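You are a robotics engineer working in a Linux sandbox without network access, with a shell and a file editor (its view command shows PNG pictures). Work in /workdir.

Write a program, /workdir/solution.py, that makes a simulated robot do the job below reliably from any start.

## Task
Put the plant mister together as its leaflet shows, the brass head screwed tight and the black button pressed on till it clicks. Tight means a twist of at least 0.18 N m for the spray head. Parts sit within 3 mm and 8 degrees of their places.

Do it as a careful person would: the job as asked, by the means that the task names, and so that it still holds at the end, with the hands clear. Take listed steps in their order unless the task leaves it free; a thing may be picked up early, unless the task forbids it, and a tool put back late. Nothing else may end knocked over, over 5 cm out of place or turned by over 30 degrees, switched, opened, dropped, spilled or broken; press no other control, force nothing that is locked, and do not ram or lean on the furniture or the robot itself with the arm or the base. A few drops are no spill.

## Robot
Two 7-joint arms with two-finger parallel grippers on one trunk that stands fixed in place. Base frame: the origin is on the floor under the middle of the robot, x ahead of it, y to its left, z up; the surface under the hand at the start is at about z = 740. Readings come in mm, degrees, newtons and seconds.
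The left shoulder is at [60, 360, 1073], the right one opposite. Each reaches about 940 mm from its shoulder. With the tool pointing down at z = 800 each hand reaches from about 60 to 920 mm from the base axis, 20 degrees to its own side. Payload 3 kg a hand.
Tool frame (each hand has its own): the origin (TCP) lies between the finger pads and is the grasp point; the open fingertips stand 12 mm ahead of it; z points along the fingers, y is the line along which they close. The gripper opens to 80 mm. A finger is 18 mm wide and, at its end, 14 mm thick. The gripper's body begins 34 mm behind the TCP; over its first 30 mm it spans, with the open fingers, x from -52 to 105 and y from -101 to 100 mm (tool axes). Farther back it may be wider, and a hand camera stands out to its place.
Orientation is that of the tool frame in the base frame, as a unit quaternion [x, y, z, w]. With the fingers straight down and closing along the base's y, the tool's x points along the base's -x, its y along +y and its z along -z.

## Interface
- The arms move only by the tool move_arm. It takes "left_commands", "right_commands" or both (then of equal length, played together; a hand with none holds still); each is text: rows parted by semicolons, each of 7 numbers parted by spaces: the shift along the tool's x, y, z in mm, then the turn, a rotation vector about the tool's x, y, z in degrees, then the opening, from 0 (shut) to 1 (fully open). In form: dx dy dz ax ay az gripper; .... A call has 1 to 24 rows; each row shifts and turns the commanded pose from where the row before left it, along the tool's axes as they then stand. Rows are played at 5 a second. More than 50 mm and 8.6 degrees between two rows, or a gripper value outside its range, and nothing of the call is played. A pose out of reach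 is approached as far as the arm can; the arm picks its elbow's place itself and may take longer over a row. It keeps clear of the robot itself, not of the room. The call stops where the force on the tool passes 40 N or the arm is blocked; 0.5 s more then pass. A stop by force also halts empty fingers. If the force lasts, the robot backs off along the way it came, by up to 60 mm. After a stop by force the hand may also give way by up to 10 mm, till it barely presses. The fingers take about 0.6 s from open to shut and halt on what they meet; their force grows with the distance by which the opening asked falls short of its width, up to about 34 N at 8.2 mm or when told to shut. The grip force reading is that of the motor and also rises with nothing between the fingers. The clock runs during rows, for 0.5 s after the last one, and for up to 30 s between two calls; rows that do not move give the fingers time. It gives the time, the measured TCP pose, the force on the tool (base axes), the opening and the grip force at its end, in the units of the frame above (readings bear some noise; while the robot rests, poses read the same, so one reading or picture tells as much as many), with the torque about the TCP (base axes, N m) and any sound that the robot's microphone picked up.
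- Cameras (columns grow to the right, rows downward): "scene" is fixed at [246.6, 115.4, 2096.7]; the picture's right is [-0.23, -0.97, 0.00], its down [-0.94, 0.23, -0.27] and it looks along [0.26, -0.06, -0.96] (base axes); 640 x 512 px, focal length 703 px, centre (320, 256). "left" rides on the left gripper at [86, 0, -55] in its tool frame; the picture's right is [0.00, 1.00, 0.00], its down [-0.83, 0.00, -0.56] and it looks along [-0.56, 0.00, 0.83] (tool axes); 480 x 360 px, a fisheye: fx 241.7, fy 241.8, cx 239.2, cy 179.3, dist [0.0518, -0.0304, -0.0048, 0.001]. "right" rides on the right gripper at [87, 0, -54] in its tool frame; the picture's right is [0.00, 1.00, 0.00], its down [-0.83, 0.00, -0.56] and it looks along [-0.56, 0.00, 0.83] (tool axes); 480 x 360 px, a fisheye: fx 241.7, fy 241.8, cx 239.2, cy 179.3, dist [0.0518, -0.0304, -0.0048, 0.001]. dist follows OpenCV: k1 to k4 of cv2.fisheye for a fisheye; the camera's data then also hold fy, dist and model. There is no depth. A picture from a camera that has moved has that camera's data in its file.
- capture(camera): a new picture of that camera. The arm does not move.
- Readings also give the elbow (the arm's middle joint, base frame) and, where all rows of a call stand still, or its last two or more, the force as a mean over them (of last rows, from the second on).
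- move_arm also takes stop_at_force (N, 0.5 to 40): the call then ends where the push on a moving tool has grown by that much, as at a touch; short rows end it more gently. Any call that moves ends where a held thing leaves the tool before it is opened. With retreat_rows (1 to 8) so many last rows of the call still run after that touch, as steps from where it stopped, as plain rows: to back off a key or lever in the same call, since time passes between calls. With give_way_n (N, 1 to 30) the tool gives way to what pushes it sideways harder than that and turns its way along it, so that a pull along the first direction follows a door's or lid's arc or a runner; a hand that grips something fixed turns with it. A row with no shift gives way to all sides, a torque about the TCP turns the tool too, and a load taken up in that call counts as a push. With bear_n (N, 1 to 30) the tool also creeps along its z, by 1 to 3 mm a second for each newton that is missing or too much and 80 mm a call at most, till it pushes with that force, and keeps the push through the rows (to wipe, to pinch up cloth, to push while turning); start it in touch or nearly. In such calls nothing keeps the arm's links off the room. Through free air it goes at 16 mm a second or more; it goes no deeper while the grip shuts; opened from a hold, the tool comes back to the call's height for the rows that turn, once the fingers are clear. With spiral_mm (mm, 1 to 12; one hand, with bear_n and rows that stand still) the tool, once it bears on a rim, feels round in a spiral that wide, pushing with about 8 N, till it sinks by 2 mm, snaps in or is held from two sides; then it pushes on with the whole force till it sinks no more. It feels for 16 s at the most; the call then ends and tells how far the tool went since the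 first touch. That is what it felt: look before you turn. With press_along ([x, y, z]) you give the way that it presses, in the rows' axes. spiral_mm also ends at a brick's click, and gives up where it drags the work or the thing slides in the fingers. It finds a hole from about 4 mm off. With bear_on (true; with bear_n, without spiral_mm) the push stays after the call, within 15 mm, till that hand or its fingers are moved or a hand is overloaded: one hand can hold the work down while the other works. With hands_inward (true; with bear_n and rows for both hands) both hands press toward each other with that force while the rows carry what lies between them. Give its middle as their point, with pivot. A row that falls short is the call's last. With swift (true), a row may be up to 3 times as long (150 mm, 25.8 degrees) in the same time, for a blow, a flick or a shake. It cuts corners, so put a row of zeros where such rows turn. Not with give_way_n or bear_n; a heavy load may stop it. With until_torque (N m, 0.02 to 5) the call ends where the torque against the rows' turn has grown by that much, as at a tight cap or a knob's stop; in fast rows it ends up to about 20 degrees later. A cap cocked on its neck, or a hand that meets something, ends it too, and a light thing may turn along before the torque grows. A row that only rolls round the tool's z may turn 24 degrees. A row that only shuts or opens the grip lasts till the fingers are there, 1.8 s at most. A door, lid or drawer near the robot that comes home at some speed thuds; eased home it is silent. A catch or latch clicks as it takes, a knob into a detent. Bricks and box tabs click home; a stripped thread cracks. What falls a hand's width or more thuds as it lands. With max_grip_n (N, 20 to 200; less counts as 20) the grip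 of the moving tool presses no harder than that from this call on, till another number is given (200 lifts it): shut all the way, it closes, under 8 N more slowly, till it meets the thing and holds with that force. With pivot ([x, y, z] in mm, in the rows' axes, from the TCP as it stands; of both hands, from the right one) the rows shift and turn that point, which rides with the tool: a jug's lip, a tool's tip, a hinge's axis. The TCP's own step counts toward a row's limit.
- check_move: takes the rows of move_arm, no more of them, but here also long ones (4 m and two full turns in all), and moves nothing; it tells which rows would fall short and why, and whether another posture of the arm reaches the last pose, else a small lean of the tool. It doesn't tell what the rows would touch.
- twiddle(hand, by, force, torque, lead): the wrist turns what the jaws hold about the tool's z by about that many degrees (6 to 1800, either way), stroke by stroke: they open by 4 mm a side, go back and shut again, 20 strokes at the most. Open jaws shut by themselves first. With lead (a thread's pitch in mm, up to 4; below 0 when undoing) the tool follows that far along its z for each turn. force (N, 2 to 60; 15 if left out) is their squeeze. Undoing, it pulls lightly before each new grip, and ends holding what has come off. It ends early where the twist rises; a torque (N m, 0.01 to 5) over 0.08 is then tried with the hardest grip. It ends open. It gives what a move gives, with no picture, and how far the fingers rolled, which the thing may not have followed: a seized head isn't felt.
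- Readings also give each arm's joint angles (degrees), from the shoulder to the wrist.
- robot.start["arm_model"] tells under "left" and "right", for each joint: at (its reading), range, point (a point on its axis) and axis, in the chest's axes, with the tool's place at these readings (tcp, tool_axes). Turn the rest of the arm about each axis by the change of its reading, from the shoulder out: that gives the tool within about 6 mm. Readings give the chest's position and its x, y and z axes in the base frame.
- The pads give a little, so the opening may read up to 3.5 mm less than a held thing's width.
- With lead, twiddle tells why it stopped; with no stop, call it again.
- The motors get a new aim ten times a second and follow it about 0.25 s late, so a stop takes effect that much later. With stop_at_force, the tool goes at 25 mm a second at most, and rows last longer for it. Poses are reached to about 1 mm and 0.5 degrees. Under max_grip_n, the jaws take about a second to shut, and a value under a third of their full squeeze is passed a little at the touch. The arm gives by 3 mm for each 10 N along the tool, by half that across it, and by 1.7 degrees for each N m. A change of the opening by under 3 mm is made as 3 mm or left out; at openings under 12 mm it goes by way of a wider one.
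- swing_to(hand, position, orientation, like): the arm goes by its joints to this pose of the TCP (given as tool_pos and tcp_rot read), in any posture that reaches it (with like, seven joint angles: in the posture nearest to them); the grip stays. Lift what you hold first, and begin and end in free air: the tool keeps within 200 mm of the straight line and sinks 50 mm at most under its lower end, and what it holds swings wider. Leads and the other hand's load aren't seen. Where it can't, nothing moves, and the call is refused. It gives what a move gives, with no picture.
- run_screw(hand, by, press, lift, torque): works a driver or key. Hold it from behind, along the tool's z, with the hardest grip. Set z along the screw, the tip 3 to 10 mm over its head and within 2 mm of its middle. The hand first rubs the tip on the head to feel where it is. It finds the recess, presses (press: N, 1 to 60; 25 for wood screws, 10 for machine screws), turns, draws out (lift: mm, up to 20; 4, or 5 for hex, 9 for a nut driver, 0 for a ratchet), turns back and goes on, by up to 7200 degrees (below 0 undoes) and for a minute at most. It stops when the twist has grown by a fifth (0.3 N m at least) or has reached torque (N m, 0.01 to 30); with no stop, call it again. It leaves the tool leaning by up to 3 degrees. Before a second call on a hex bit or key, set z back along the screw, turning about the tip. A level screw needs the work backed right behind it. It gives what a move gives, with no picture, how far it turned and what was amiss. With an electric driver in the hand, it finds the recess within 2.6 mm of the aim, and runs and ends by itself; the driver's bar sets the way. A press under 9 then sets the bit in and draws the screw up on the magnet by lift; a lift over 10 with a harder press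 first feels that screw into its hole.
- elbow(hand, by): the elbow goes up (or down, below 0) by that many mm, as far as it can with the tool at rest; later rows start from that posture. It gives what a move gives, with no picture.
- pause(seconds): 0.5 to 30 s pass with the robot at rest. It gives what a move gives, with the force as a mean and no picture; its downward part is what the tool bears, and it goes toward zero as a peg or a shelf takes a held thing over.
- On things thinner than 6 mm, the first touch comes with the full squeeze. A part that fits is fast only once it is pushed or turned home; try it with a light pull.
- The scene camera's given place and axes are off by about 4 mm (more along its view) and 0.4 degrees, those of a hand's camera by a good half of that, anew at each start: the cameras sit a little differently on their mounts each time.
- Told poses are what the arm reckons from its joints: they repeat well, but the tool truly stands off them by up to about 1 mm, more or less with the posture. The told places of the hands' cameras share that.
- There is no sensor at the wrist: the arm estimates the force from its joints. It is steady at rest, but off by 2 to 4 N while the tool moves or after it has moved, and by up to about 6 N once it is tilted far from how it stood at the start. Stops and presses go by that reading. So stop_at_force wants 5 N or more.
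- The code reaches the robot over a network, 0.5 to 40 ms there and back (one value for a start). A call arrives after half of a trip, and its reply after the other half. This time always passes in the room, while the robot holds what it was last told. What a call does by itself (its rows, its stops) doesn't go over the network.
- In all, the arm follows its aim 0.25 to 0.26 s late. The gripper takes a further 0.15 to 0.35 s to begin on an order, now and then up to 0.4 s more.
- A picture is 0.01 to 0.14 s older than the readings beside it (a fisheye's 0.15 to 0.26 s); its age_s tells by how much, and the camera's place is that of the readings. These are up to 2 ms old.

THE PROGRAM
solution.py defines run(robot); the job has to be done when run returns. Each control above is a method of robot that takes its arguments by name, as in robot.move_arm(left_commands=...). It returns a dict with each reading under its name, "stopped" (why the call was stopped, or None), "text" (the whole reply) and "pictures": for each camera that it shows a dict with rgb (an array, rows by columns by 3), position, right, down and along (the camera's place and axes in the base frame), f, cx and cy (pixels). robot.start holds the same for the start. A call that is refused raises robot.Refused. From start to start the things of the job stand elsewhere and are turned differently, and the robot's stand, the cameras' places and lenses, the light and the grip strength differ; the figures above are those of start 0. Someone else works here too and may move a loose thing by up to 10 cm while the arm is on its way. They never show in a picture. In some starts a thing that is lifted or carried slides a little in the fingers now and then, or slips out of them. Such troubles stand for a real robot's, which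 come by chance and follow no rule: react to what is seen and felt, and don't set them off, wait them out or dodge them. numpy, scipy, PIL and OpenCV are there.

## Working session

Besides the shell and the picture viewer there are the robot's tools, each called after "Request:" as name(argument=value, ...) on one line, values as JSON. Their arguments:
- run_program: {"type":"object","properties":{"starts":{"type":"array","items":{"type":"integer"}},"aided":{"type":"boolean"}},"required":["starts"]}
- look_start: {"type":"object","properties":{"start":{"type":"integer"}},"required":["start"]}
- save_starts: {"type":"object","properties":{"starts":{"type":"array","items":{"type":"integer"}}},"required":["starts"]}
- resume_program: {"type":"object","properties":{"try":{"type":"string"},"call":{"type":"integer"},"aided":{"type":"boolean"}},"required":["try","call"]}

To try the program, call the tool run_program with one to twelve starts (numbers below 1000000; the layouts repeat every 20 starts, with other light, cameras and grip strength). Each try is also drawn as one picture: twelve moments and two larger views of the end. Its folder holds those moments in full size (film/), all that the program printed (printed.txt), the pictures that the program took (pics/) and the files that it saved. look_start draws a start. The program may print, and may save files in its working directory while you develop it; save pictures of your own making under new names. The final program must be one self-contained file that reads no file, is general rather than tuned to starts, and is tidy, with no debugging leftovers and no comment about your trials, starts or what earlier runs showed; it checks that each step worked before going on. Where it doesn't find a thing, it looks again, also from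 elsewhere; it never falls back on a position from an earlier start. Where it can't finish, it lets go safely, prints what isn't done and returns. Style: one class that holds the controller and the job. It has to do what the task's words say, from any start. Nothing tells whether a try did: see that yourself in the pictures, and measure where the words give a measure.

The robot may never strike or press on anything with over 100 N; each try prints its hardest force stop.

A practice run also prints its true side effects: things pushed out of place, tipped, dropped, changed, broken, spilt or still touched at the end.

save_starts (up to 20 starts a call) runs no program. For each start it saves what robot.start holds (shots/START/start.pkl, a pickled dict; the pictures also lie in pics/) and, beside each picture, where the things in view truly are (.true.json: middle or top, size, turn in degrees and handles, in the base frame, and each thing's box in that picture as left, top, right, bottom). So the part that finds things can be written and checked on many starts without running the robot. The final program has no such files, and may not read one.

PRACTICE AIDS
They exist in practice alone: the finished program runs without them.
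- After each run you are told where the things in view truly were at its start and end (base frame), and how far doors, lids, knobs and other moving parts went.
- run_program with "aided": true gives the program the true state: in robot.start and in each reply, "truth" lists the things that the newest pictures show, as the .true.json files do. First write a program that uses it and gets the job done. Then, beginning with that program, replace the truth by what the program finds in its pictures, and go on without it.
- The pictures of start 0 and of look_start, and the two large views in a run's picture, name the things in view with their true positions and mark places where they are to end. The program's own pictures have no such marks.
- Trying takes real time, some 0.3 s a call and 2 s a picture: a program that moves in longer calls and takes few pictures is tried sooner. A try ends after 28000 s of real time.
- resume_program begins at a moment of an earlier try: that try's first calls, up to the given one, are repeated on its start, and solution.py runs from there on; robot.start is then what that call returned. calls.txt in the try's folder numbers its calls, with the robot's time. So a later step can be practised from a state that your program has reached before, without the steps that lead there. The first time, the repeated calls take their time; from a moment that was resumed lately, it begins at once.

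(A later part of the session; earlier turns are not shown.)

Request:
run_program(starts=[126,127,128,129,130,131,132,133,134,135,136,137])

```text
start 126: the program ran to its end; ended at 396 s after 291 calls; force stops 0; side effects: none; picture: runs/063_start126/film.png
truly, at the start (base frame, mm): mister bottle middle [500.0, -18.0, 797.0], turned 111.0 degrees; pump barrel middle [648.0, 117.0, 807.0], turned -113.0 degrees; pump spring middle [628.0, 72.0, 788.0], turned -113.0 degrees; pump plunger middle [608.0, 26.0, 793.0], turned -113.0 degrees; spray head middle [534.0, -124.0, 756.0], turned -167.0 degrees; thumb button middle [593.0, -258.0, 748.0], turned 31.0 degrees; pump parts holder middle [628.0, 72.0, 761.0], turned -113.0 degrees; corner post middle [487.0, -460.0, 819.0], turned 0.0 degrees; corner post middle [487.0, -510.0, 819.0], turned -90.0 degrees; clear pane middle [637.0, -469.0, 803.0], turned 0.0 degrees; corner post middle [487.0, -560.0, 819.0], turned -90.0 degrees; clear pane middle [637.0, -513.0, 803.0], turned 0.0 degrees; clear pane middle [637.0, -557.0, 803.0], turned 0.0 degrees; post holder middle [487.0, -535.0, 753.0], turned -90.0 degrees; corner post middle [487.0, -610.0, 819.0], turned -180.0 degrees; pane holder middle [637.0, -535.0, 753.0], turned -90.0 degrees
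truly, at the end (base frame, mm): mister bottle middle [511.0, -12.0, 797.0], turned -84.0 degrees; pump plunger middle [511.0, -12.0, 881.0], turned -116.0 degrees; spray head middle [521.0, -16.0, 861.0], turned 157.0 degrees; thumb button middle [511.0, -12.0, 911.0], turned 47.0 degrees; corner post middle [487.0, -460.0, 819.0], turned 0.0 degrees; corner post middle [487.0, -510.0, 819.0], turned -90.0 degrees; corner post middle [487.0, -560.0, 819.0], turned -90.0 degrees; corner post middle [487.0, -610.0, 819.0], turned -180.0 degrees; post holder middle [487.0, -535.0, 753.0], turned -90.0 degrees; clear pane middle [637.0, -469.0, 803.0], turned 0.0 degrees; clear pane middle [637.0, -513.0, 803.0], turned 0.0 degrees; clear pane middle [637.0, -557.0, 803.0], turned 0.0 degrees; clear pane middle [637.0, -601.0, 803.0], turned 0.0 degrees; pane holder middle [637.0, -535.0, 753.0], turned -90.0 degrees
The mister is put together.

start 127: the program ran to its end; ended at 406 s after 304 calls; force stops 0; side effects: none; picture: runs/063_start127/film.png
truly, at the start (base frame, mm): mister bottle middle [598.0, -101.0, 797.0], turned 15.0 degrees; pump barrel middle [519.0, 89.0, 807.0], turned -67.0 degrees; pump spring middle [536.0, 43.0, 788.0], turned -67.0 degrees; pump plunger middle [555.0, -3.0, 793.0], turned -67.0 degrees; spray head middle [640.0, -324.0, 756.0], turned 3.0 degrees; thumb button middle [711.0, -131.0, 748.0], turned -47.0 degrees; corner post middle [487.0, -460.0, 819.0], turned 0.0 degrees; pump parts holder middle [536.0, 43.0, 761.0], turned -67.0 degrees; corner post middle [487.0, -510.0, 819.0], turned -90.0 degrees; clear pane middle [637.0, -469.0, 803.0], turned 0.0 degrees; clear pane middle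 [637.0, -513.0, 803.0], turned 0.0 degrees; corner post middle [487.0, -560.0, 819.0], turned -90.0 degrees; clear pane middle [637.0, -557.0, 803.0], turned 0.0 degrees; corner post middle [487.0, -610.0, 819.0], turned -180.0 degrees; post holder middle [487.0, -535.0, 753.0], turned -90.0 degrees; pane holder middle [637.0, -535.0, 753.0], turned -90.0 degrees
truly, at the end (base frame, mm): mister bottle middle [548.0, -161.0, 797.0], turned 140.0 degrees; pump plunger middle [549.0, -161.0, 881.0], turned 125.0 degrees; spray head middle [559.0, -164.0, 861.0], turned 163.0 degrees; thumb button middle [549.0, -161.0, 911.0], turned -47.0 degrees; corner post middle [487.0, -460.0, 819.0], turned 0.0 degrees; corner post middle [487.0, -510.0, 819.0], turned -90.0 degrees; corner post middle [487.0, -560.0, 819.0], turned -90.0 degrees; corner post middle [487.0, -610.0, 819.0], turned -180.0 degrees; post holder middle [487.0, -535.0, 753.0], turned -90.0 degrees; clear pane middle [637.0, -469.0, 803.0], turned 0.0 degrees; clear pane middle [637.0, -513.0, 803.0], turned 0.0 degrees; clear pane middle [637.0, -557.0, 803.0], turned 0.0 degrees; clear pane middle [637.0, -601.0, 803.0], turned 0.0 degrees; pane holder middle [637.0, -535.0, 753.0], turned -90.0 degrees
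The mister is put together.

start 128: the program ran to its end; ended at 437 s after 309 calls; force stops 0; side effects: none; picture: runs/063_start128/film.png
truly, at the start (base frame, mm): mister bottle middle [668.0, 62.0, 797.0], turned -125.0 degrees; pump barrel middle [741.0, 259.0, 807.0], turned -105.0 degrees; pump spring middle [727.0, 212.0, 788.0], turned -105.0 degrees; pump plunger middle [714.0, 164.0, 793.0], turned -105.0 degrees; spray head middle [531.0, -107.0, 756.0], turned -113.0 degrees; thumb button middle [577.0, -3.0, 748.0], turned -99.0 degrees; corner post middle [587.0, -360.0, 819.0], turned 0.0 degrees; corner post middle [587.0, -410.0, 819.0], turned -90.0 degrees; pump parts holder middle [727.0, 212.0, 761.0], turned -105.0 degrees; clear pane middle [737.0, -369.0, 803.0], turned 0.0 degrees; corner post middle [587.0, -460.0, 819.0], turned -90.0 degrees; post holder middle [587.0, -435.0, 753.0], turned -90.0 degrees; clear pane middle [737.0, -413.0, 803.0], turned 0.0 degrees; corner post middle [587.0, -510.0, 819.0], turned -180.0 degrees; clear pane middle [737.0, -457.0, 803.0], turned 0.0 degrees
truly, at the end (base frame, mm): mister bottle middle [681.0, 73.0, 797.0], turned 89.0 degrees; pump plunger middle [681.0, 73.0, 881.0], turned 114.0 degrees; spray head middle [692.0, 74.0, 861.0], turned -174.0 degrees; thumb button middle [681.0, 73.0, 911.0], turned -92.0 degrees; corner post middle [587.0, -460.0, 819.0], turned -90.0 degrees; corner post middle [587.0, -510.0, 819.0], turned -180.0 degrees; corner post middle [587.0, -410.0, 819.0], turned -90.0 degrees; corner post middle [587.0, -360.0, 819.0], turned 0.0 degrees; post holder middle [587.0, -435.0, 753.0], turned -90.0 degrees; clear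 pane middle [737.0, -501.0, 803.0], turned 0.0 degrees; clear pane middle [737.0, -457.0, 803.0], turned 0.0 degrees; clear pane middle [737.0, -413.0, 803.0], turned 0.0 degrees; clear pane middle [737.0, -369.0, 803.0], turned 0.0 degrees
The mister is put together.

start 129: the program ran to its end; ended at 416 s after 305 calls; force stops 0; side effects: none; picture: runs/063_start129/film.png
truly, at the start (base frame, mm): mister bottle middle [654.0, -205.0, 797.0], turned -36.0 degrees; pump barrel middle [507.0, 82.0, 807.0], turned -114.0 degrees; pump spring middle [486.0, 37.0, 788.0], turned -114.0 degrees; pump plunger middle [466.0, -8.0, 793.0], turned -114.0 degrees; spray head middle [594.0, -298.0, 756.0], turned -28.0 degrees; thumb button middle [614.0, 7.0, 748.0], turned -119.0 degrees; corner post middle [487.0, -460.0, 819.0], turned 0.0 degrees; corner post middle [487.0, -510.0, 819.0], turned -90.0 degrees; corner post middle [487.0, -560.0, 819.0], turned -90.0 degrees; pump parts holder middle [486.0, 37.0, 761.0], turned -114.0 degrees; corner post middle [487.0, -610.0, 819.0], turned -180.0 degrees; post holder middle [487.0, -535.0, 753.0], turned -90.0 degrees; clear pane middle [637.0, -469.0, 803.0], turned 0.0 degrees; clear pane middle [637.0, -513.0, 803.0], turned 0.0 degrees; clear pane middle [637.0, -557.0, 803.0], turned 0.0 degrees; clear pane middle [637.0, -601.0, 803.0], turned 0.0 degrees
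truly, at the end (base frame, mm): mister bottle middle [588.0, -123.0, 797.0], turned 112.0 degrees; pump plunger middle [588.0, -124.0, 881.0], turned -2.0 degrees; spray head middle [596.0, -130.0, 861.0], turned 141.0 degrees; thumb button middle [588.0, -124.0, 911.0], turned 132.0 degrees; corner post middle [487.0, -460.0, 819.0], turned 0.0 degrees; corner post middle [487.0, -510.0, 819.0], turned -90.0 degrees; corner post middle [487.0, -560.0, 819.0], turned -90.0 degrees; corner post middle [487.0, -610.0, 819.0], turned -180.0 degrees; post holder middle [487.0, -535.0, 753.0], turned -90.0 degrees; clear pane middle [637.0, -469.0, 803.0], turned 0.0 degrees; clear pane middle [637.0, -513.0, 803.0], turned 0.0 degrees; clear pane middle [637.0, -557.0, 803.0], turned 0.0 degrees; clear pane middle [637.0, -601.0, 803.0], turned 0.0 degrees; pane holder middle [637.0, -535.0, 753.0], turned -90.0 degrees
The mister is put together.

start 130: the program ran to its end; ended at 415 s after 312 calls; force stops 0; side effects: none; picture: runs/063_start130/film.png
truly, at the start (base frame, mm): mister bottle middle [670.0, 92.0, 797.0], turned 178.0 degrees; pump barrel middle [593.0, 268.0, 807.0], turned -64.0 degrees; pump spring middle [614.0, 223.0, 788.0], turned -64.0 degrees; pump plunger middle [636.0, 178.0, 793.0], turned -64.0 degrees; spray head middle [733.0, -164.0, 756.0], turned 79.0 degrees; thumb button middle [756.0, -10.0, 748.0], turned -79.0 degrees; corner post middle [587.0, -310.0, 819.0], turned 0.0 degrees; corner post middle [587.0, -360.0, 819.0], turned -90.0 degrees; corner post middle [587.0, -410.0, 819.0], turned -90.0 degrees; clear pane middle [737.0, -319.0, 803.0], turned 0.0 degrees; pump parts holder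 middle [614.0, 223.0, 761.0], turned -64.0 degrees; post holder middle [587.0, -385.0, 753.0], turned -90.0 degrees; corner post middle [587.0, -460.0, 819.0], turned 180.0 degrees; clear pane middle [737.0, -363.0, 803.0], turned 0.0 degrees; clear pane middle [737.0, -407.0, 803.0], turned 0.0 degrees; pane holder middle [737.0, -385.0, 753.0], turned -90.0 degrees
truly, at the end (base frame, mm): mister bottle middle [633.0, 21.0, 797.0], turned -61.0 degrees; pump plunger middle [634.0, 21.0, 881.0], turned 31.0 degrees; spray head middle [644.0, 18.0, 861.0], turned 167.0 degrees; thumb button middle [634.0, 21.0, 911.0], turned -90.0 degrees; corner post middle [587.0, -460.0, 819.0], turned 180.0 degrees; corner post middle [587.0, -410.0, 819.0], turned -90.0 degrees; corner post middle [587.0, -360.0, 819.0], turned -90.0 degrees; corner post middle [587.0, -310.0, 819.0], turned 0.0 degrees; post holder middle [587.0, -385.0, 753.0], turned -90.0 degrees; clear pane middle [737.0, -451.0, 803.0], turned 0.0 degrees; clear pane middle [737.0, -407.0, 803.0], turned 0.0 degrees; clear pane middle [737.0, -363.0, 803.0], turned 0.0 degrees
The mister is put together.

start 131: the program ran to its end; ended at 424 s after 303 calls; force stops 0; side effects: none; picture: runs/063_start131/film.png
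truly, at the start (base frame, mm): mister bottle middle [547.0, -19.0, 797.0], turned 141.0 degrees; pump barrel middle [577.0, 205.0, 807.0], turned -69.0 degrees; pump spring middle [594.0, 158.0, 788.0], turned -69.0 degrees; pump plunger middle [612.0, 112.0, 793.0], turned -69.0 degrees; spray head middle [633.0, -123.0, 756.0], turned -65.0 degrees; thumb button middle [683.0, -38.0, 748.0], turned 54.0 degrees; pump parts holder middle [594.0, 158.0, 761.0], turned -69.0 degrees; corner post middle [487.0, -410.0, 819.0], turned 0.0 degrees; clear pane middle [637.0, -419.0, 803.0], turned 0.0 degrees; clear pane middle [637.0, -463.0, 803.0], turned 0.0 degrees; corner post middle [487.0, -460.0, 819.0], turned -90.0 degrees; clear pane middle [637.0, -507.0, 803.0], turned 0.0 degrees; corner post middle [487.0, -510.0, 819.0], turned -90.0 degrees; pane holder middle [637.0, -485.0, 753.0], turned -90.0 degrees; clear pane middle [637.0, -551.0, 803.0], turned 0.0 degrees; corner post middle [487.0, -560.0, 819.0], turned -180.0 degrees
truly, at the end (base frame, mm): mister bottle middle [575.0, -11.0, 797.0], turned -24.0 degrees; pump plunger middle [575.0, -10.0, 881.0], turned 177.0 degrees; spray head middle [586.0, -14.0, 861.0], turned 164.0 degrees; thumb button middle [575.0, -11.0, 911.0], turned 49.0 degrees; corner post middle [487.0, -460.0, 819.0], turned -90.0 degrees; corner post middle [487.0, -510.0, 819.0], turned -90.0 degrees; corner post middle [487.0, -410.0, 819.0], turned 0.0 degrees; corner post middle [487.0, -560.0, 819.0], turned -180.0 degrees; post holder middle [487.0, -485.0, 753.0], turned -90.0 degrees; clear pane middle [637.0, -463.0, 803.0], turned 0.0 degrees; clear pane middle [637.0, -507.0, 803.0], turned 0.0 degrees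; clear pane middle [637.0, -419.0, 803.0], turned 0.0 degrees; clear pane middle [637.0, -551.0, 803.0], turned 0.0 degrees; pane holder middle [637.0, -485.0, 753.0], turned -90.0 degrees
The mister is put together.

start 132: the program ran to its end; ended at 392 s after 286 calls; force stops 0; side effects: none; picture: runs/063_start132/film.png
truly, at the start (base frame, mm): mister bottle middle [563.0, 17.0, 797.0], turned 175.0 degrees; pump barrel middle [757.0, 162.0, 807.0], turned -90.0 degrees; pump spring middle [756.0, 113.0, 788.0], turned -90.0 degrees; pump plunger middle [755.0, 63.0, 793.0], turned -90.0 degrees; spray head middle [607.0, -97.0, 756.0], turned 12.0 degrees; thumb button middle [617.0, -174.0, 748.0], turned 175.0 degrees; corner post middle [537.0, -410.0, 819.0], turned 0.0 degrees; clear pane middle [687.0, -419.0, 803.0], turned 0.0 degrees; corner post middle [537.0, -460.0, 819.0], turned -90.0 degrees; clear pane middle [687.0, -463.0, 803.0], turned 0.0 degrees; corner post middle [537.0, -510.0, 819.0], turned -90.0 degrees; clear pane middle [687.0, -507.0, 803.0], turned 0.0 degrees; clear pane middle [687.0, -551.0, 803.0], turned 0.0 degrees; pane holder middle [687.0, -485.0, 753.0], turned -90.0 degrees; corner post middle [537.0, -560.0, 819.0], turned 180.0 degrees; post holder middle [537.0, -485.0, 753.0], turned -90.0 degrees
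truly, at the end (base frame, mm): mister bottle middle [572.0, 34.0, 797.0], turned -65.0 degrees; pump plunger middle [572.0, 34.0, 881.0], turned 20.0 degrees; spray head middle [583.0, 31.0, 861.0], turned 168.0 degrees; thumb button middle [572.0, 34.0, 911.0], turned -177.0 degrees; corner post middle [537.0, -460.0, 819.0], turned -90.0 degrees; corner post middle [537.0, -510.0, 819.0], turned -90.0 degrees; corner post middle [537.0, -410.0, 819.0], turned 0.0 degrees; corner post middle [537.0, -560.0, 819.0], turned 180.0 degrees; post holder middle [537.0, -485.0, 753.0], turned -90.0 degrees; clear pane middle [687.0, -463.0, 803.0], turned 0.0 degrees; clear pane middle [687.0, -507.0, 803.0], turned 0.0 degrees; clear pane middle [687.0, -419.0, 803.0], turned 0.0 degrees; clear pane middle [687.0, -551.0, 803.0], turned 0.0 degrees; pane holder middle [687.0, -485.0, 753.0], turned -90.0 degrees
The mister is put together.

start 133: the program ran to its end; ended at 427 s after 315 calls; force stops 0; side effects: none; picture: runs/063_start133/film.png
truly, at the start (base frame, mm): mister bottle middle [611.0, -92.0, 797.0], turned 124.0 degrees; pump barrel middle [780.0, 151.0, 807.0], turned -109.0 degrees; pump spring middle [763.0, 105.0, 788.0], turned -109.0 degrees; pump plunger middle [747.0, 57.0, 793.0], turned -109.0 degrees; spray head middle [786.0, -256.0, 756.0], turned 15.0 degrees; thumb button middle [774.0, -132.0, 748.0], turned 98.0 degrees; pump parts holder middle [763.0, 105.0, 761.0], turned -109.0 degrees; corner post middle [587.0, -460.0, 819.0], turned 0.0 degrees; corner post middle [587.0, -510.0, 819.0], turned -90.0 degrees; clear pane middle [737.0, -469.0, 803.0], turned 0.0 degrees; corner post middle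 [587.0, -560.0, 819.0], turned -90.0 degrees; clear pane middle [737.0, -513.0, 803.0], turned 0.0 degrees; mister leaflet middle [971.0, -5.0, 873.0], turned -85.0 degrees; post holder middle [587.0, -535.0, 753.0], turned -90.0 degrees; corner post middle [587.0, -610.0, 819.0], turned 180.0 degrees; clear pane middle [737.0, -557.0, 803.0], turned 0.0 degrees
truly, at the end (base frame, mm): mister bottle middle [621.0, -82.0, 797.0], turned -174.0 degrees; pump plunger middle [621.0, -82.0, 881.0], turned -75.0 degrees; spray head middle [631.0, -86.0, 861.0], turned 157.0 degrees; thumb button middle [621.0, -82.0, 911.0], turned 102.0 degrees; corner post middle [587.0, -460.0, 819.0], turned 0.0 degrees; corner post middle [587.0, -510.0, 819.0], turned -90.0 degrees; corner post middle [587.0, -560.0, 819.0], turned -90.0 degrees; corner post middle [587.0, -610.0, 819.0], turned 180.0 degrees; post holder middle [587.0, -535.0, 753.0], turned -90.0 degrees; clear pane middle [737.0, -469.0, 803.0], turned 0.0 degrees; clear pane middle [737.0, -513.0, 803.0], turned 0.0 degrees; clear pane middle [737.0, -557.0, 803.0], turned 0.0 degrees
The mister is put together.

start 134: the program ran to its end; ended at 411 s after 304 calls; force stops 0; side effects: none; picture: runs/063_start134/film.png
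truly, at the start (base frame, mm): mister bottle middle [537.0, -45.0, 797.0], turned 9.0 degrees; pump barrel middle [724.0, 162.0, 807.0], turned -78.0 degrees; pump spring middle [732.0, 114.0, 788.0], turned -78.0 degrees; pump plunger middle [742.0, 65.0, 793.0], turned -78.0 degrees; spray head middle [595.0, -218.0, 756.0], turned 157.0 degrees; thumb button middle [630.0, -56.0, 748.0], turned 60.0 degrees; corner post middle [587.0, -410.0, 819.0], turned 0.0 degrees; corner post middle [587.0, -460.0, 819.0], turned -90.0 degrees; corner post middle [587.0, -510.0, 819.0], turned -90.0 degrees; pump parts holder middle [732.0, 114.0, 761.0], turned -78.0 degrees; clear pane middle [737.0, -419.0, 803.0], turned 0.0 degrees; corner post middle [587.0, -560.0, 819.0], turned -180.0 degrees; clear pane middle [737.0, -463.0, 803.0], turned 0.0 degrees; post holder middle [587.0, -485.0, 753.0], turned -90.0 degrees; clear pane middle [737.0, -507.0, 803.0], turned 0.0 degrees; clear pane middle [737.0, -551.0, 803.0], turned 0.0 degrees
truly, at the end (base frame, mm): mister bottle middle [551.0, -35.0, 797.0], turned -25.0 degrees; pump plunger middle [550.0, -35.0, 881.0], turned -10.0 degrees; spray head middle [560.0, -40.0, 861.0], turned 152.0 degrees; thumb button middle [550.0, -35.0, 911.0], turned 49.0 degrees; corner post middle [587.0, -460.0, 819.0], turned -90.0 degrees; corner post middle [587.0, -510.0, 819.0], turned -90.0 degrees; corner post middle [587.0, -410.0, 819.0], turned 0.0 degrees; corner post middle [587.0, -560.0, 819.0], turned -180.0 degrees; post holder middle [587.0, -485.0, 753.0], turned -90.0 degrees; clear pane middle [737.0, -463.0, 803.0], turned 0.0 degrees; clear pane middle [737.0, -507.0, 803.0], turned 0.0 degrees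; clear pane middle [737.0, -419.0, 803.0], turned 0.0 degrees; clear pane middle [737.0, -551.0, 803.0], turned 0.0 degrees
The mister is put together.

start 135: the program ran to its end; ended at 388 s after 287 calls; force stops 0; side effects: none; picture: runs/063_start135/film.png
truly, at the start (base frame, mm): mister bottle middle [689.0, -19.0, 797.0], turned -167.0 degrees; pump barrel middle [524.0, 114.0, 807.0], turned -61.0 degrees; pump spring middle [546.0, 70.0, 788.0], turned -61.0 degrees; pump plunger middle [570.0, 26.0, 793.0], turned -61.0 degrees; spray head middle [638.0, -122.0, 756.0], turned 43.0 degrees; thumb button middle [689.0, -265.0, 748.0], turned 136.0 degrees; mister leaflet middle [887.0, -166.0, 873.0], turned -97.0 degrees; clear pane middle [637.0, -519.0, 803.0], turned 0.0 degrees; corner post middle [487.0, -510.0, 819.0], turned 0.0 degrees; pump parts holder middle [546.0, 70.0, 761.0], turned -61.0 degrees; clear pane middle [637.0, -563.0, 803.0], turned 0.0 degrees; corner post middle [487.0, -560.0, 819.0], turned -90.0 degrees
truly, at the end (base frame, mm): mister bottle middle [700.0, -8.0, 797.0], turned -44.0 degrees; pump plunger middle [701.0, -8.0, 881.0], turned 42.0 degrees; spray head middle [710.0, -14.0, 861.0], turned 147.0 degrees; thumb button middle [701.0, -8.0, 911.0], turned 146.0 degrees; corner post middle [487.0, -510.0, 819.0], turned 0.0 degrees; corner post middle [487.0, -560.0, 819.0], turned -90.0 degrees; corner post middle [487.0, -610.0, 819.0], turned -90.0 degrees; corner post middle [487.0, -660.0, 819.0], turned 180.0 degrees; post holder middle [487.0, -585.0, 753.0], turned -90.0 degrees; clear pane middle [637.0, -519.0, 803.0], turned 0.0 degrees; clear pane middle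 [637.0, -563.0, 803.0], turned 0.0 degrees; clear pane middle [637.0, -607.0, 803.0], turned 0.0 degrees; clear pane middle [637.0, -651.0, 803.0], turned 0.0 degrees; pane holder middle [637.0, -585.0, 753.0], turned -90.0 degrees
The mister is put together.

start 136: the program ran to its end; ended at 426 s after 314 calls; force stops 0; side effects: none; picture: runs/063_start136/film.png
truly, at the start (base frame, mm): mister bottle middle [641.0, -79.0, 797.0], turned 94.0 degrees; pump barrel middle [608.0, 119.0, 807.0], turned -71.0 degrees; pump spring middle [623.0, 72.0, 788.0], turned -71.0 degrees; pump plunger middle [638.0, 24.0, 793.0], turned -71.0 degrees; spray head middle [562.0, -169.0, 756.0], turned -2.0 degrees; thumb button middle [667.0, -195.0, 748.0], turned -159.0 degrees; corner post middle [537.0, -460.0, 819.0], turned 0.0 degrees; pump parts holder middle [623.0, 72.0, 761.0], turned -71.0 degrees; corner post middle [537.0, -510.0, 819.0], turned -90.0 degrees; mister leaflet middle [855.0, 4.0, 873.0], turned -88.0 degrees; corner post middle [537.0, -560.0, 819.0], turned -90.0 degrees; clear pane middle [687.0, -469.0, 803.0], turned 0.0 degrees; post holder middle [537.0, -535.0, 753.0], turned -90.0 degrees; corner post middle [537.0, -610.0, 819.0], turned 180.0 degrees
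truly, at the end (base frame, mm): mister bottle middle [499.0, -38.0, 797.0], turned -118.0 degrees; pump plunger middle [499.0, -38.0, 881.0], turned 102.0 degrees; spray head middle [508.0, -43.0, 861.0], turned 151.0 degrees; thumb button middle [499.0, -38.0, 911.0], turned -148.0 degrees; corner post middle [537.0, -460.0, 819.0], turned 0.0 degrees; corner post middle [537.0, -510.0, 819.0], turned -90.0 degrees; corner post middle [537.0, -560.0, 819.0], turned -90.0 degrees; corner post middle [537.0, -610.0, 819.0], turned 180.0 degrees; post holder middle [537.0, -535.0, 753.0], turned -90.0 degrees; clear pane middle [687.0, -469.0, 803.0], turned 0.0 degrees; clear pane middle [687.0, -513.0, 803.0], turned 0.0 degrees; clear pane middle [687.0, -557.0, 803.0], turned 0.0 degrees; clear pane middle [687.0, -601.0, 803.0], turned 0.0 degrees; pane holder middle [687.0, -535.0, 753.0], turned -90.0 degrees
The mister is put together.

start 137: the program ran to its end; ended at 405 s after 293 calls; force stops 0; side effects: none; picture: runs/063_start137/film.png
truly, at the start (base frame, mm): mister bottle middle [630.0, 21.0, 797.0], turned 145.0 degrees; pump barrel middle [666.0, 222.0, 807.0], turned -90.0 degrees; pump spring middle [665.0, 173.0, 788.0], turned -90.0 degrees; pump plunger middle [665.0, 123.0, 793.0], turned -90.0 degrees; spray head middle [591.0, -155.0, 756.0], turned 54.0 degrees; thumb button middle [555.0, -4.0, 748.0], turned 27.0 degrees; corner post middle [487.0, -410.0, 819.0], turned 0.0 degrees; pump parts holder middle [665.0, 173.0, 761.0], turned -90.0 degrees; clear pane middle [637.0, -419.0, 803.0], turned 0.0 degrees; corner post middle [487.0, -460.0, 819.0], turned -90.0 degrees; clear pane middle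 [637.0, -463.0, 803.0], turned 0.0 degrees; corner post middle [487.0, -510.0, 819.0], turned -90.0 degrees; clear pane middle [637.0, -507.0, 803.0], turned 0.0 degrees; post holder middle [487.0, -485.0, 753.0], turned -90.0 degrees; pane holder middle [637.0, -485.0, 753.0], turned -90.0 degrees; corner post middle [487.0, -560.0, 819.0], turned -180.0 degrees
truly, at the end (base frame, mm): mister bottle middle [632.0, 35.0, 797.0], turned -96.0 degrees; pump plunger middle [632.0, 34.0, 881.0], turned -18.0 degrees; spray head middle [643.0, 31.0, 861.0], turned 161.0 degrees; thumb button middle [632.0, 34.0, 911.0], turned 20.0 degrees; corner post middle [487.0, -460.0, 819.0], turned -90.0 degrees; corner post middle [487.0, -510.0, 819.0], turned -90.0 degrees; corner post middle [487.0, -410.0, 819.0], turned 0.0 degrees; corner post middle [487.0, -560.0, 819.0], turned -180.0 degrees; post holder middle [487.0, -485.0, 753.0], turned -90.0 degrees; clear pane middle [637.0, -463.0, 803.0], turned 0.0 degrees; clear pane middle [637.0, -507.0, 803.0], turned 0.0 degrees; clear pane middle [637.0, -419.0, 803.0], turned 0.0 degrees; clear pane middle [637.0, -551.0, 803.0], turned 0.0 degrees; pane holder middle [637.0, -485.0, 753.0], turned -90.0 degrees
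The mister is put together.
```

```bash
cd /workdir; python3 - <<'E'
import ast,re,collections
src=open('solution.py').read(); t=ast.parse(src)
loads=collections.Counter(n.id for n in ast.walk(t) if isinstance(n,ast.Name) and isinstance(n.ctx,ast.Load))
attrs=collections.Counter(n.attr for n in ast.walk(t) if isinstance(n,ast.Attribute) and isinstance(n.ctx,ast.Load))
for n in ast.walk(t):
    if isinstance(n,ast.FunctionDef):
        if not loads[n.name] and not attrs[n.name] and n.name not in('__init__',): print('unused def',n.name)
        used={m.id for m in ast.walk(n) if isinstance(m,ast.Name) and isinstance(m.ctx,ast.Load)}
        for a in n.args.args:
            if a.arg not in used and a.arg!='self': print('unused arg',n.name,a.arg)
        for m in ast.walk(n):
            if isinstance(m,ast.Name) and isinstance(m.ctx,ast.Store) and m.id not in used and m.id!='_': print('unused var',n.name,m.id)
for n in t.body:
    if isinstance(n,ast.Assign):
        for m in ast.walk(n):
            if isinstance(m,ast.Name) and isinstance(m.ctx,ast.Store) and not loads[m.id]: print('unused const',m.id)
    if isinstance(n,(ast.Import,ast.ImportFrom)):
        for a in n.names:
            if not loads[a.asname or a.name]: print('unused import',a.name)
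for n in ast.walk(t):
    if isinstance(n,ast.Attribute) and isinstance(n.ctx,ast.Store) and not attrs[n.attr]: print('unread attr',n.attr)
    if isinstance(n,ast.Call) and getattr(n.func,'id','')=='SimpleNamespace':
        for k in n.keywords:
            if k.arg and not attrs[k.arg]: print('unread field',k.arg)
print([l for l in src.split('\n') if len(l)>120], re.findall(r'open\(|truth|pickle|imwrite|start \d|trial\b',src), sum(isinstance(n,ast.ClassDef) for n in ast.walk(t)))
E
```

```text
unused var search layer
unused var search layer
[] [] 1
```

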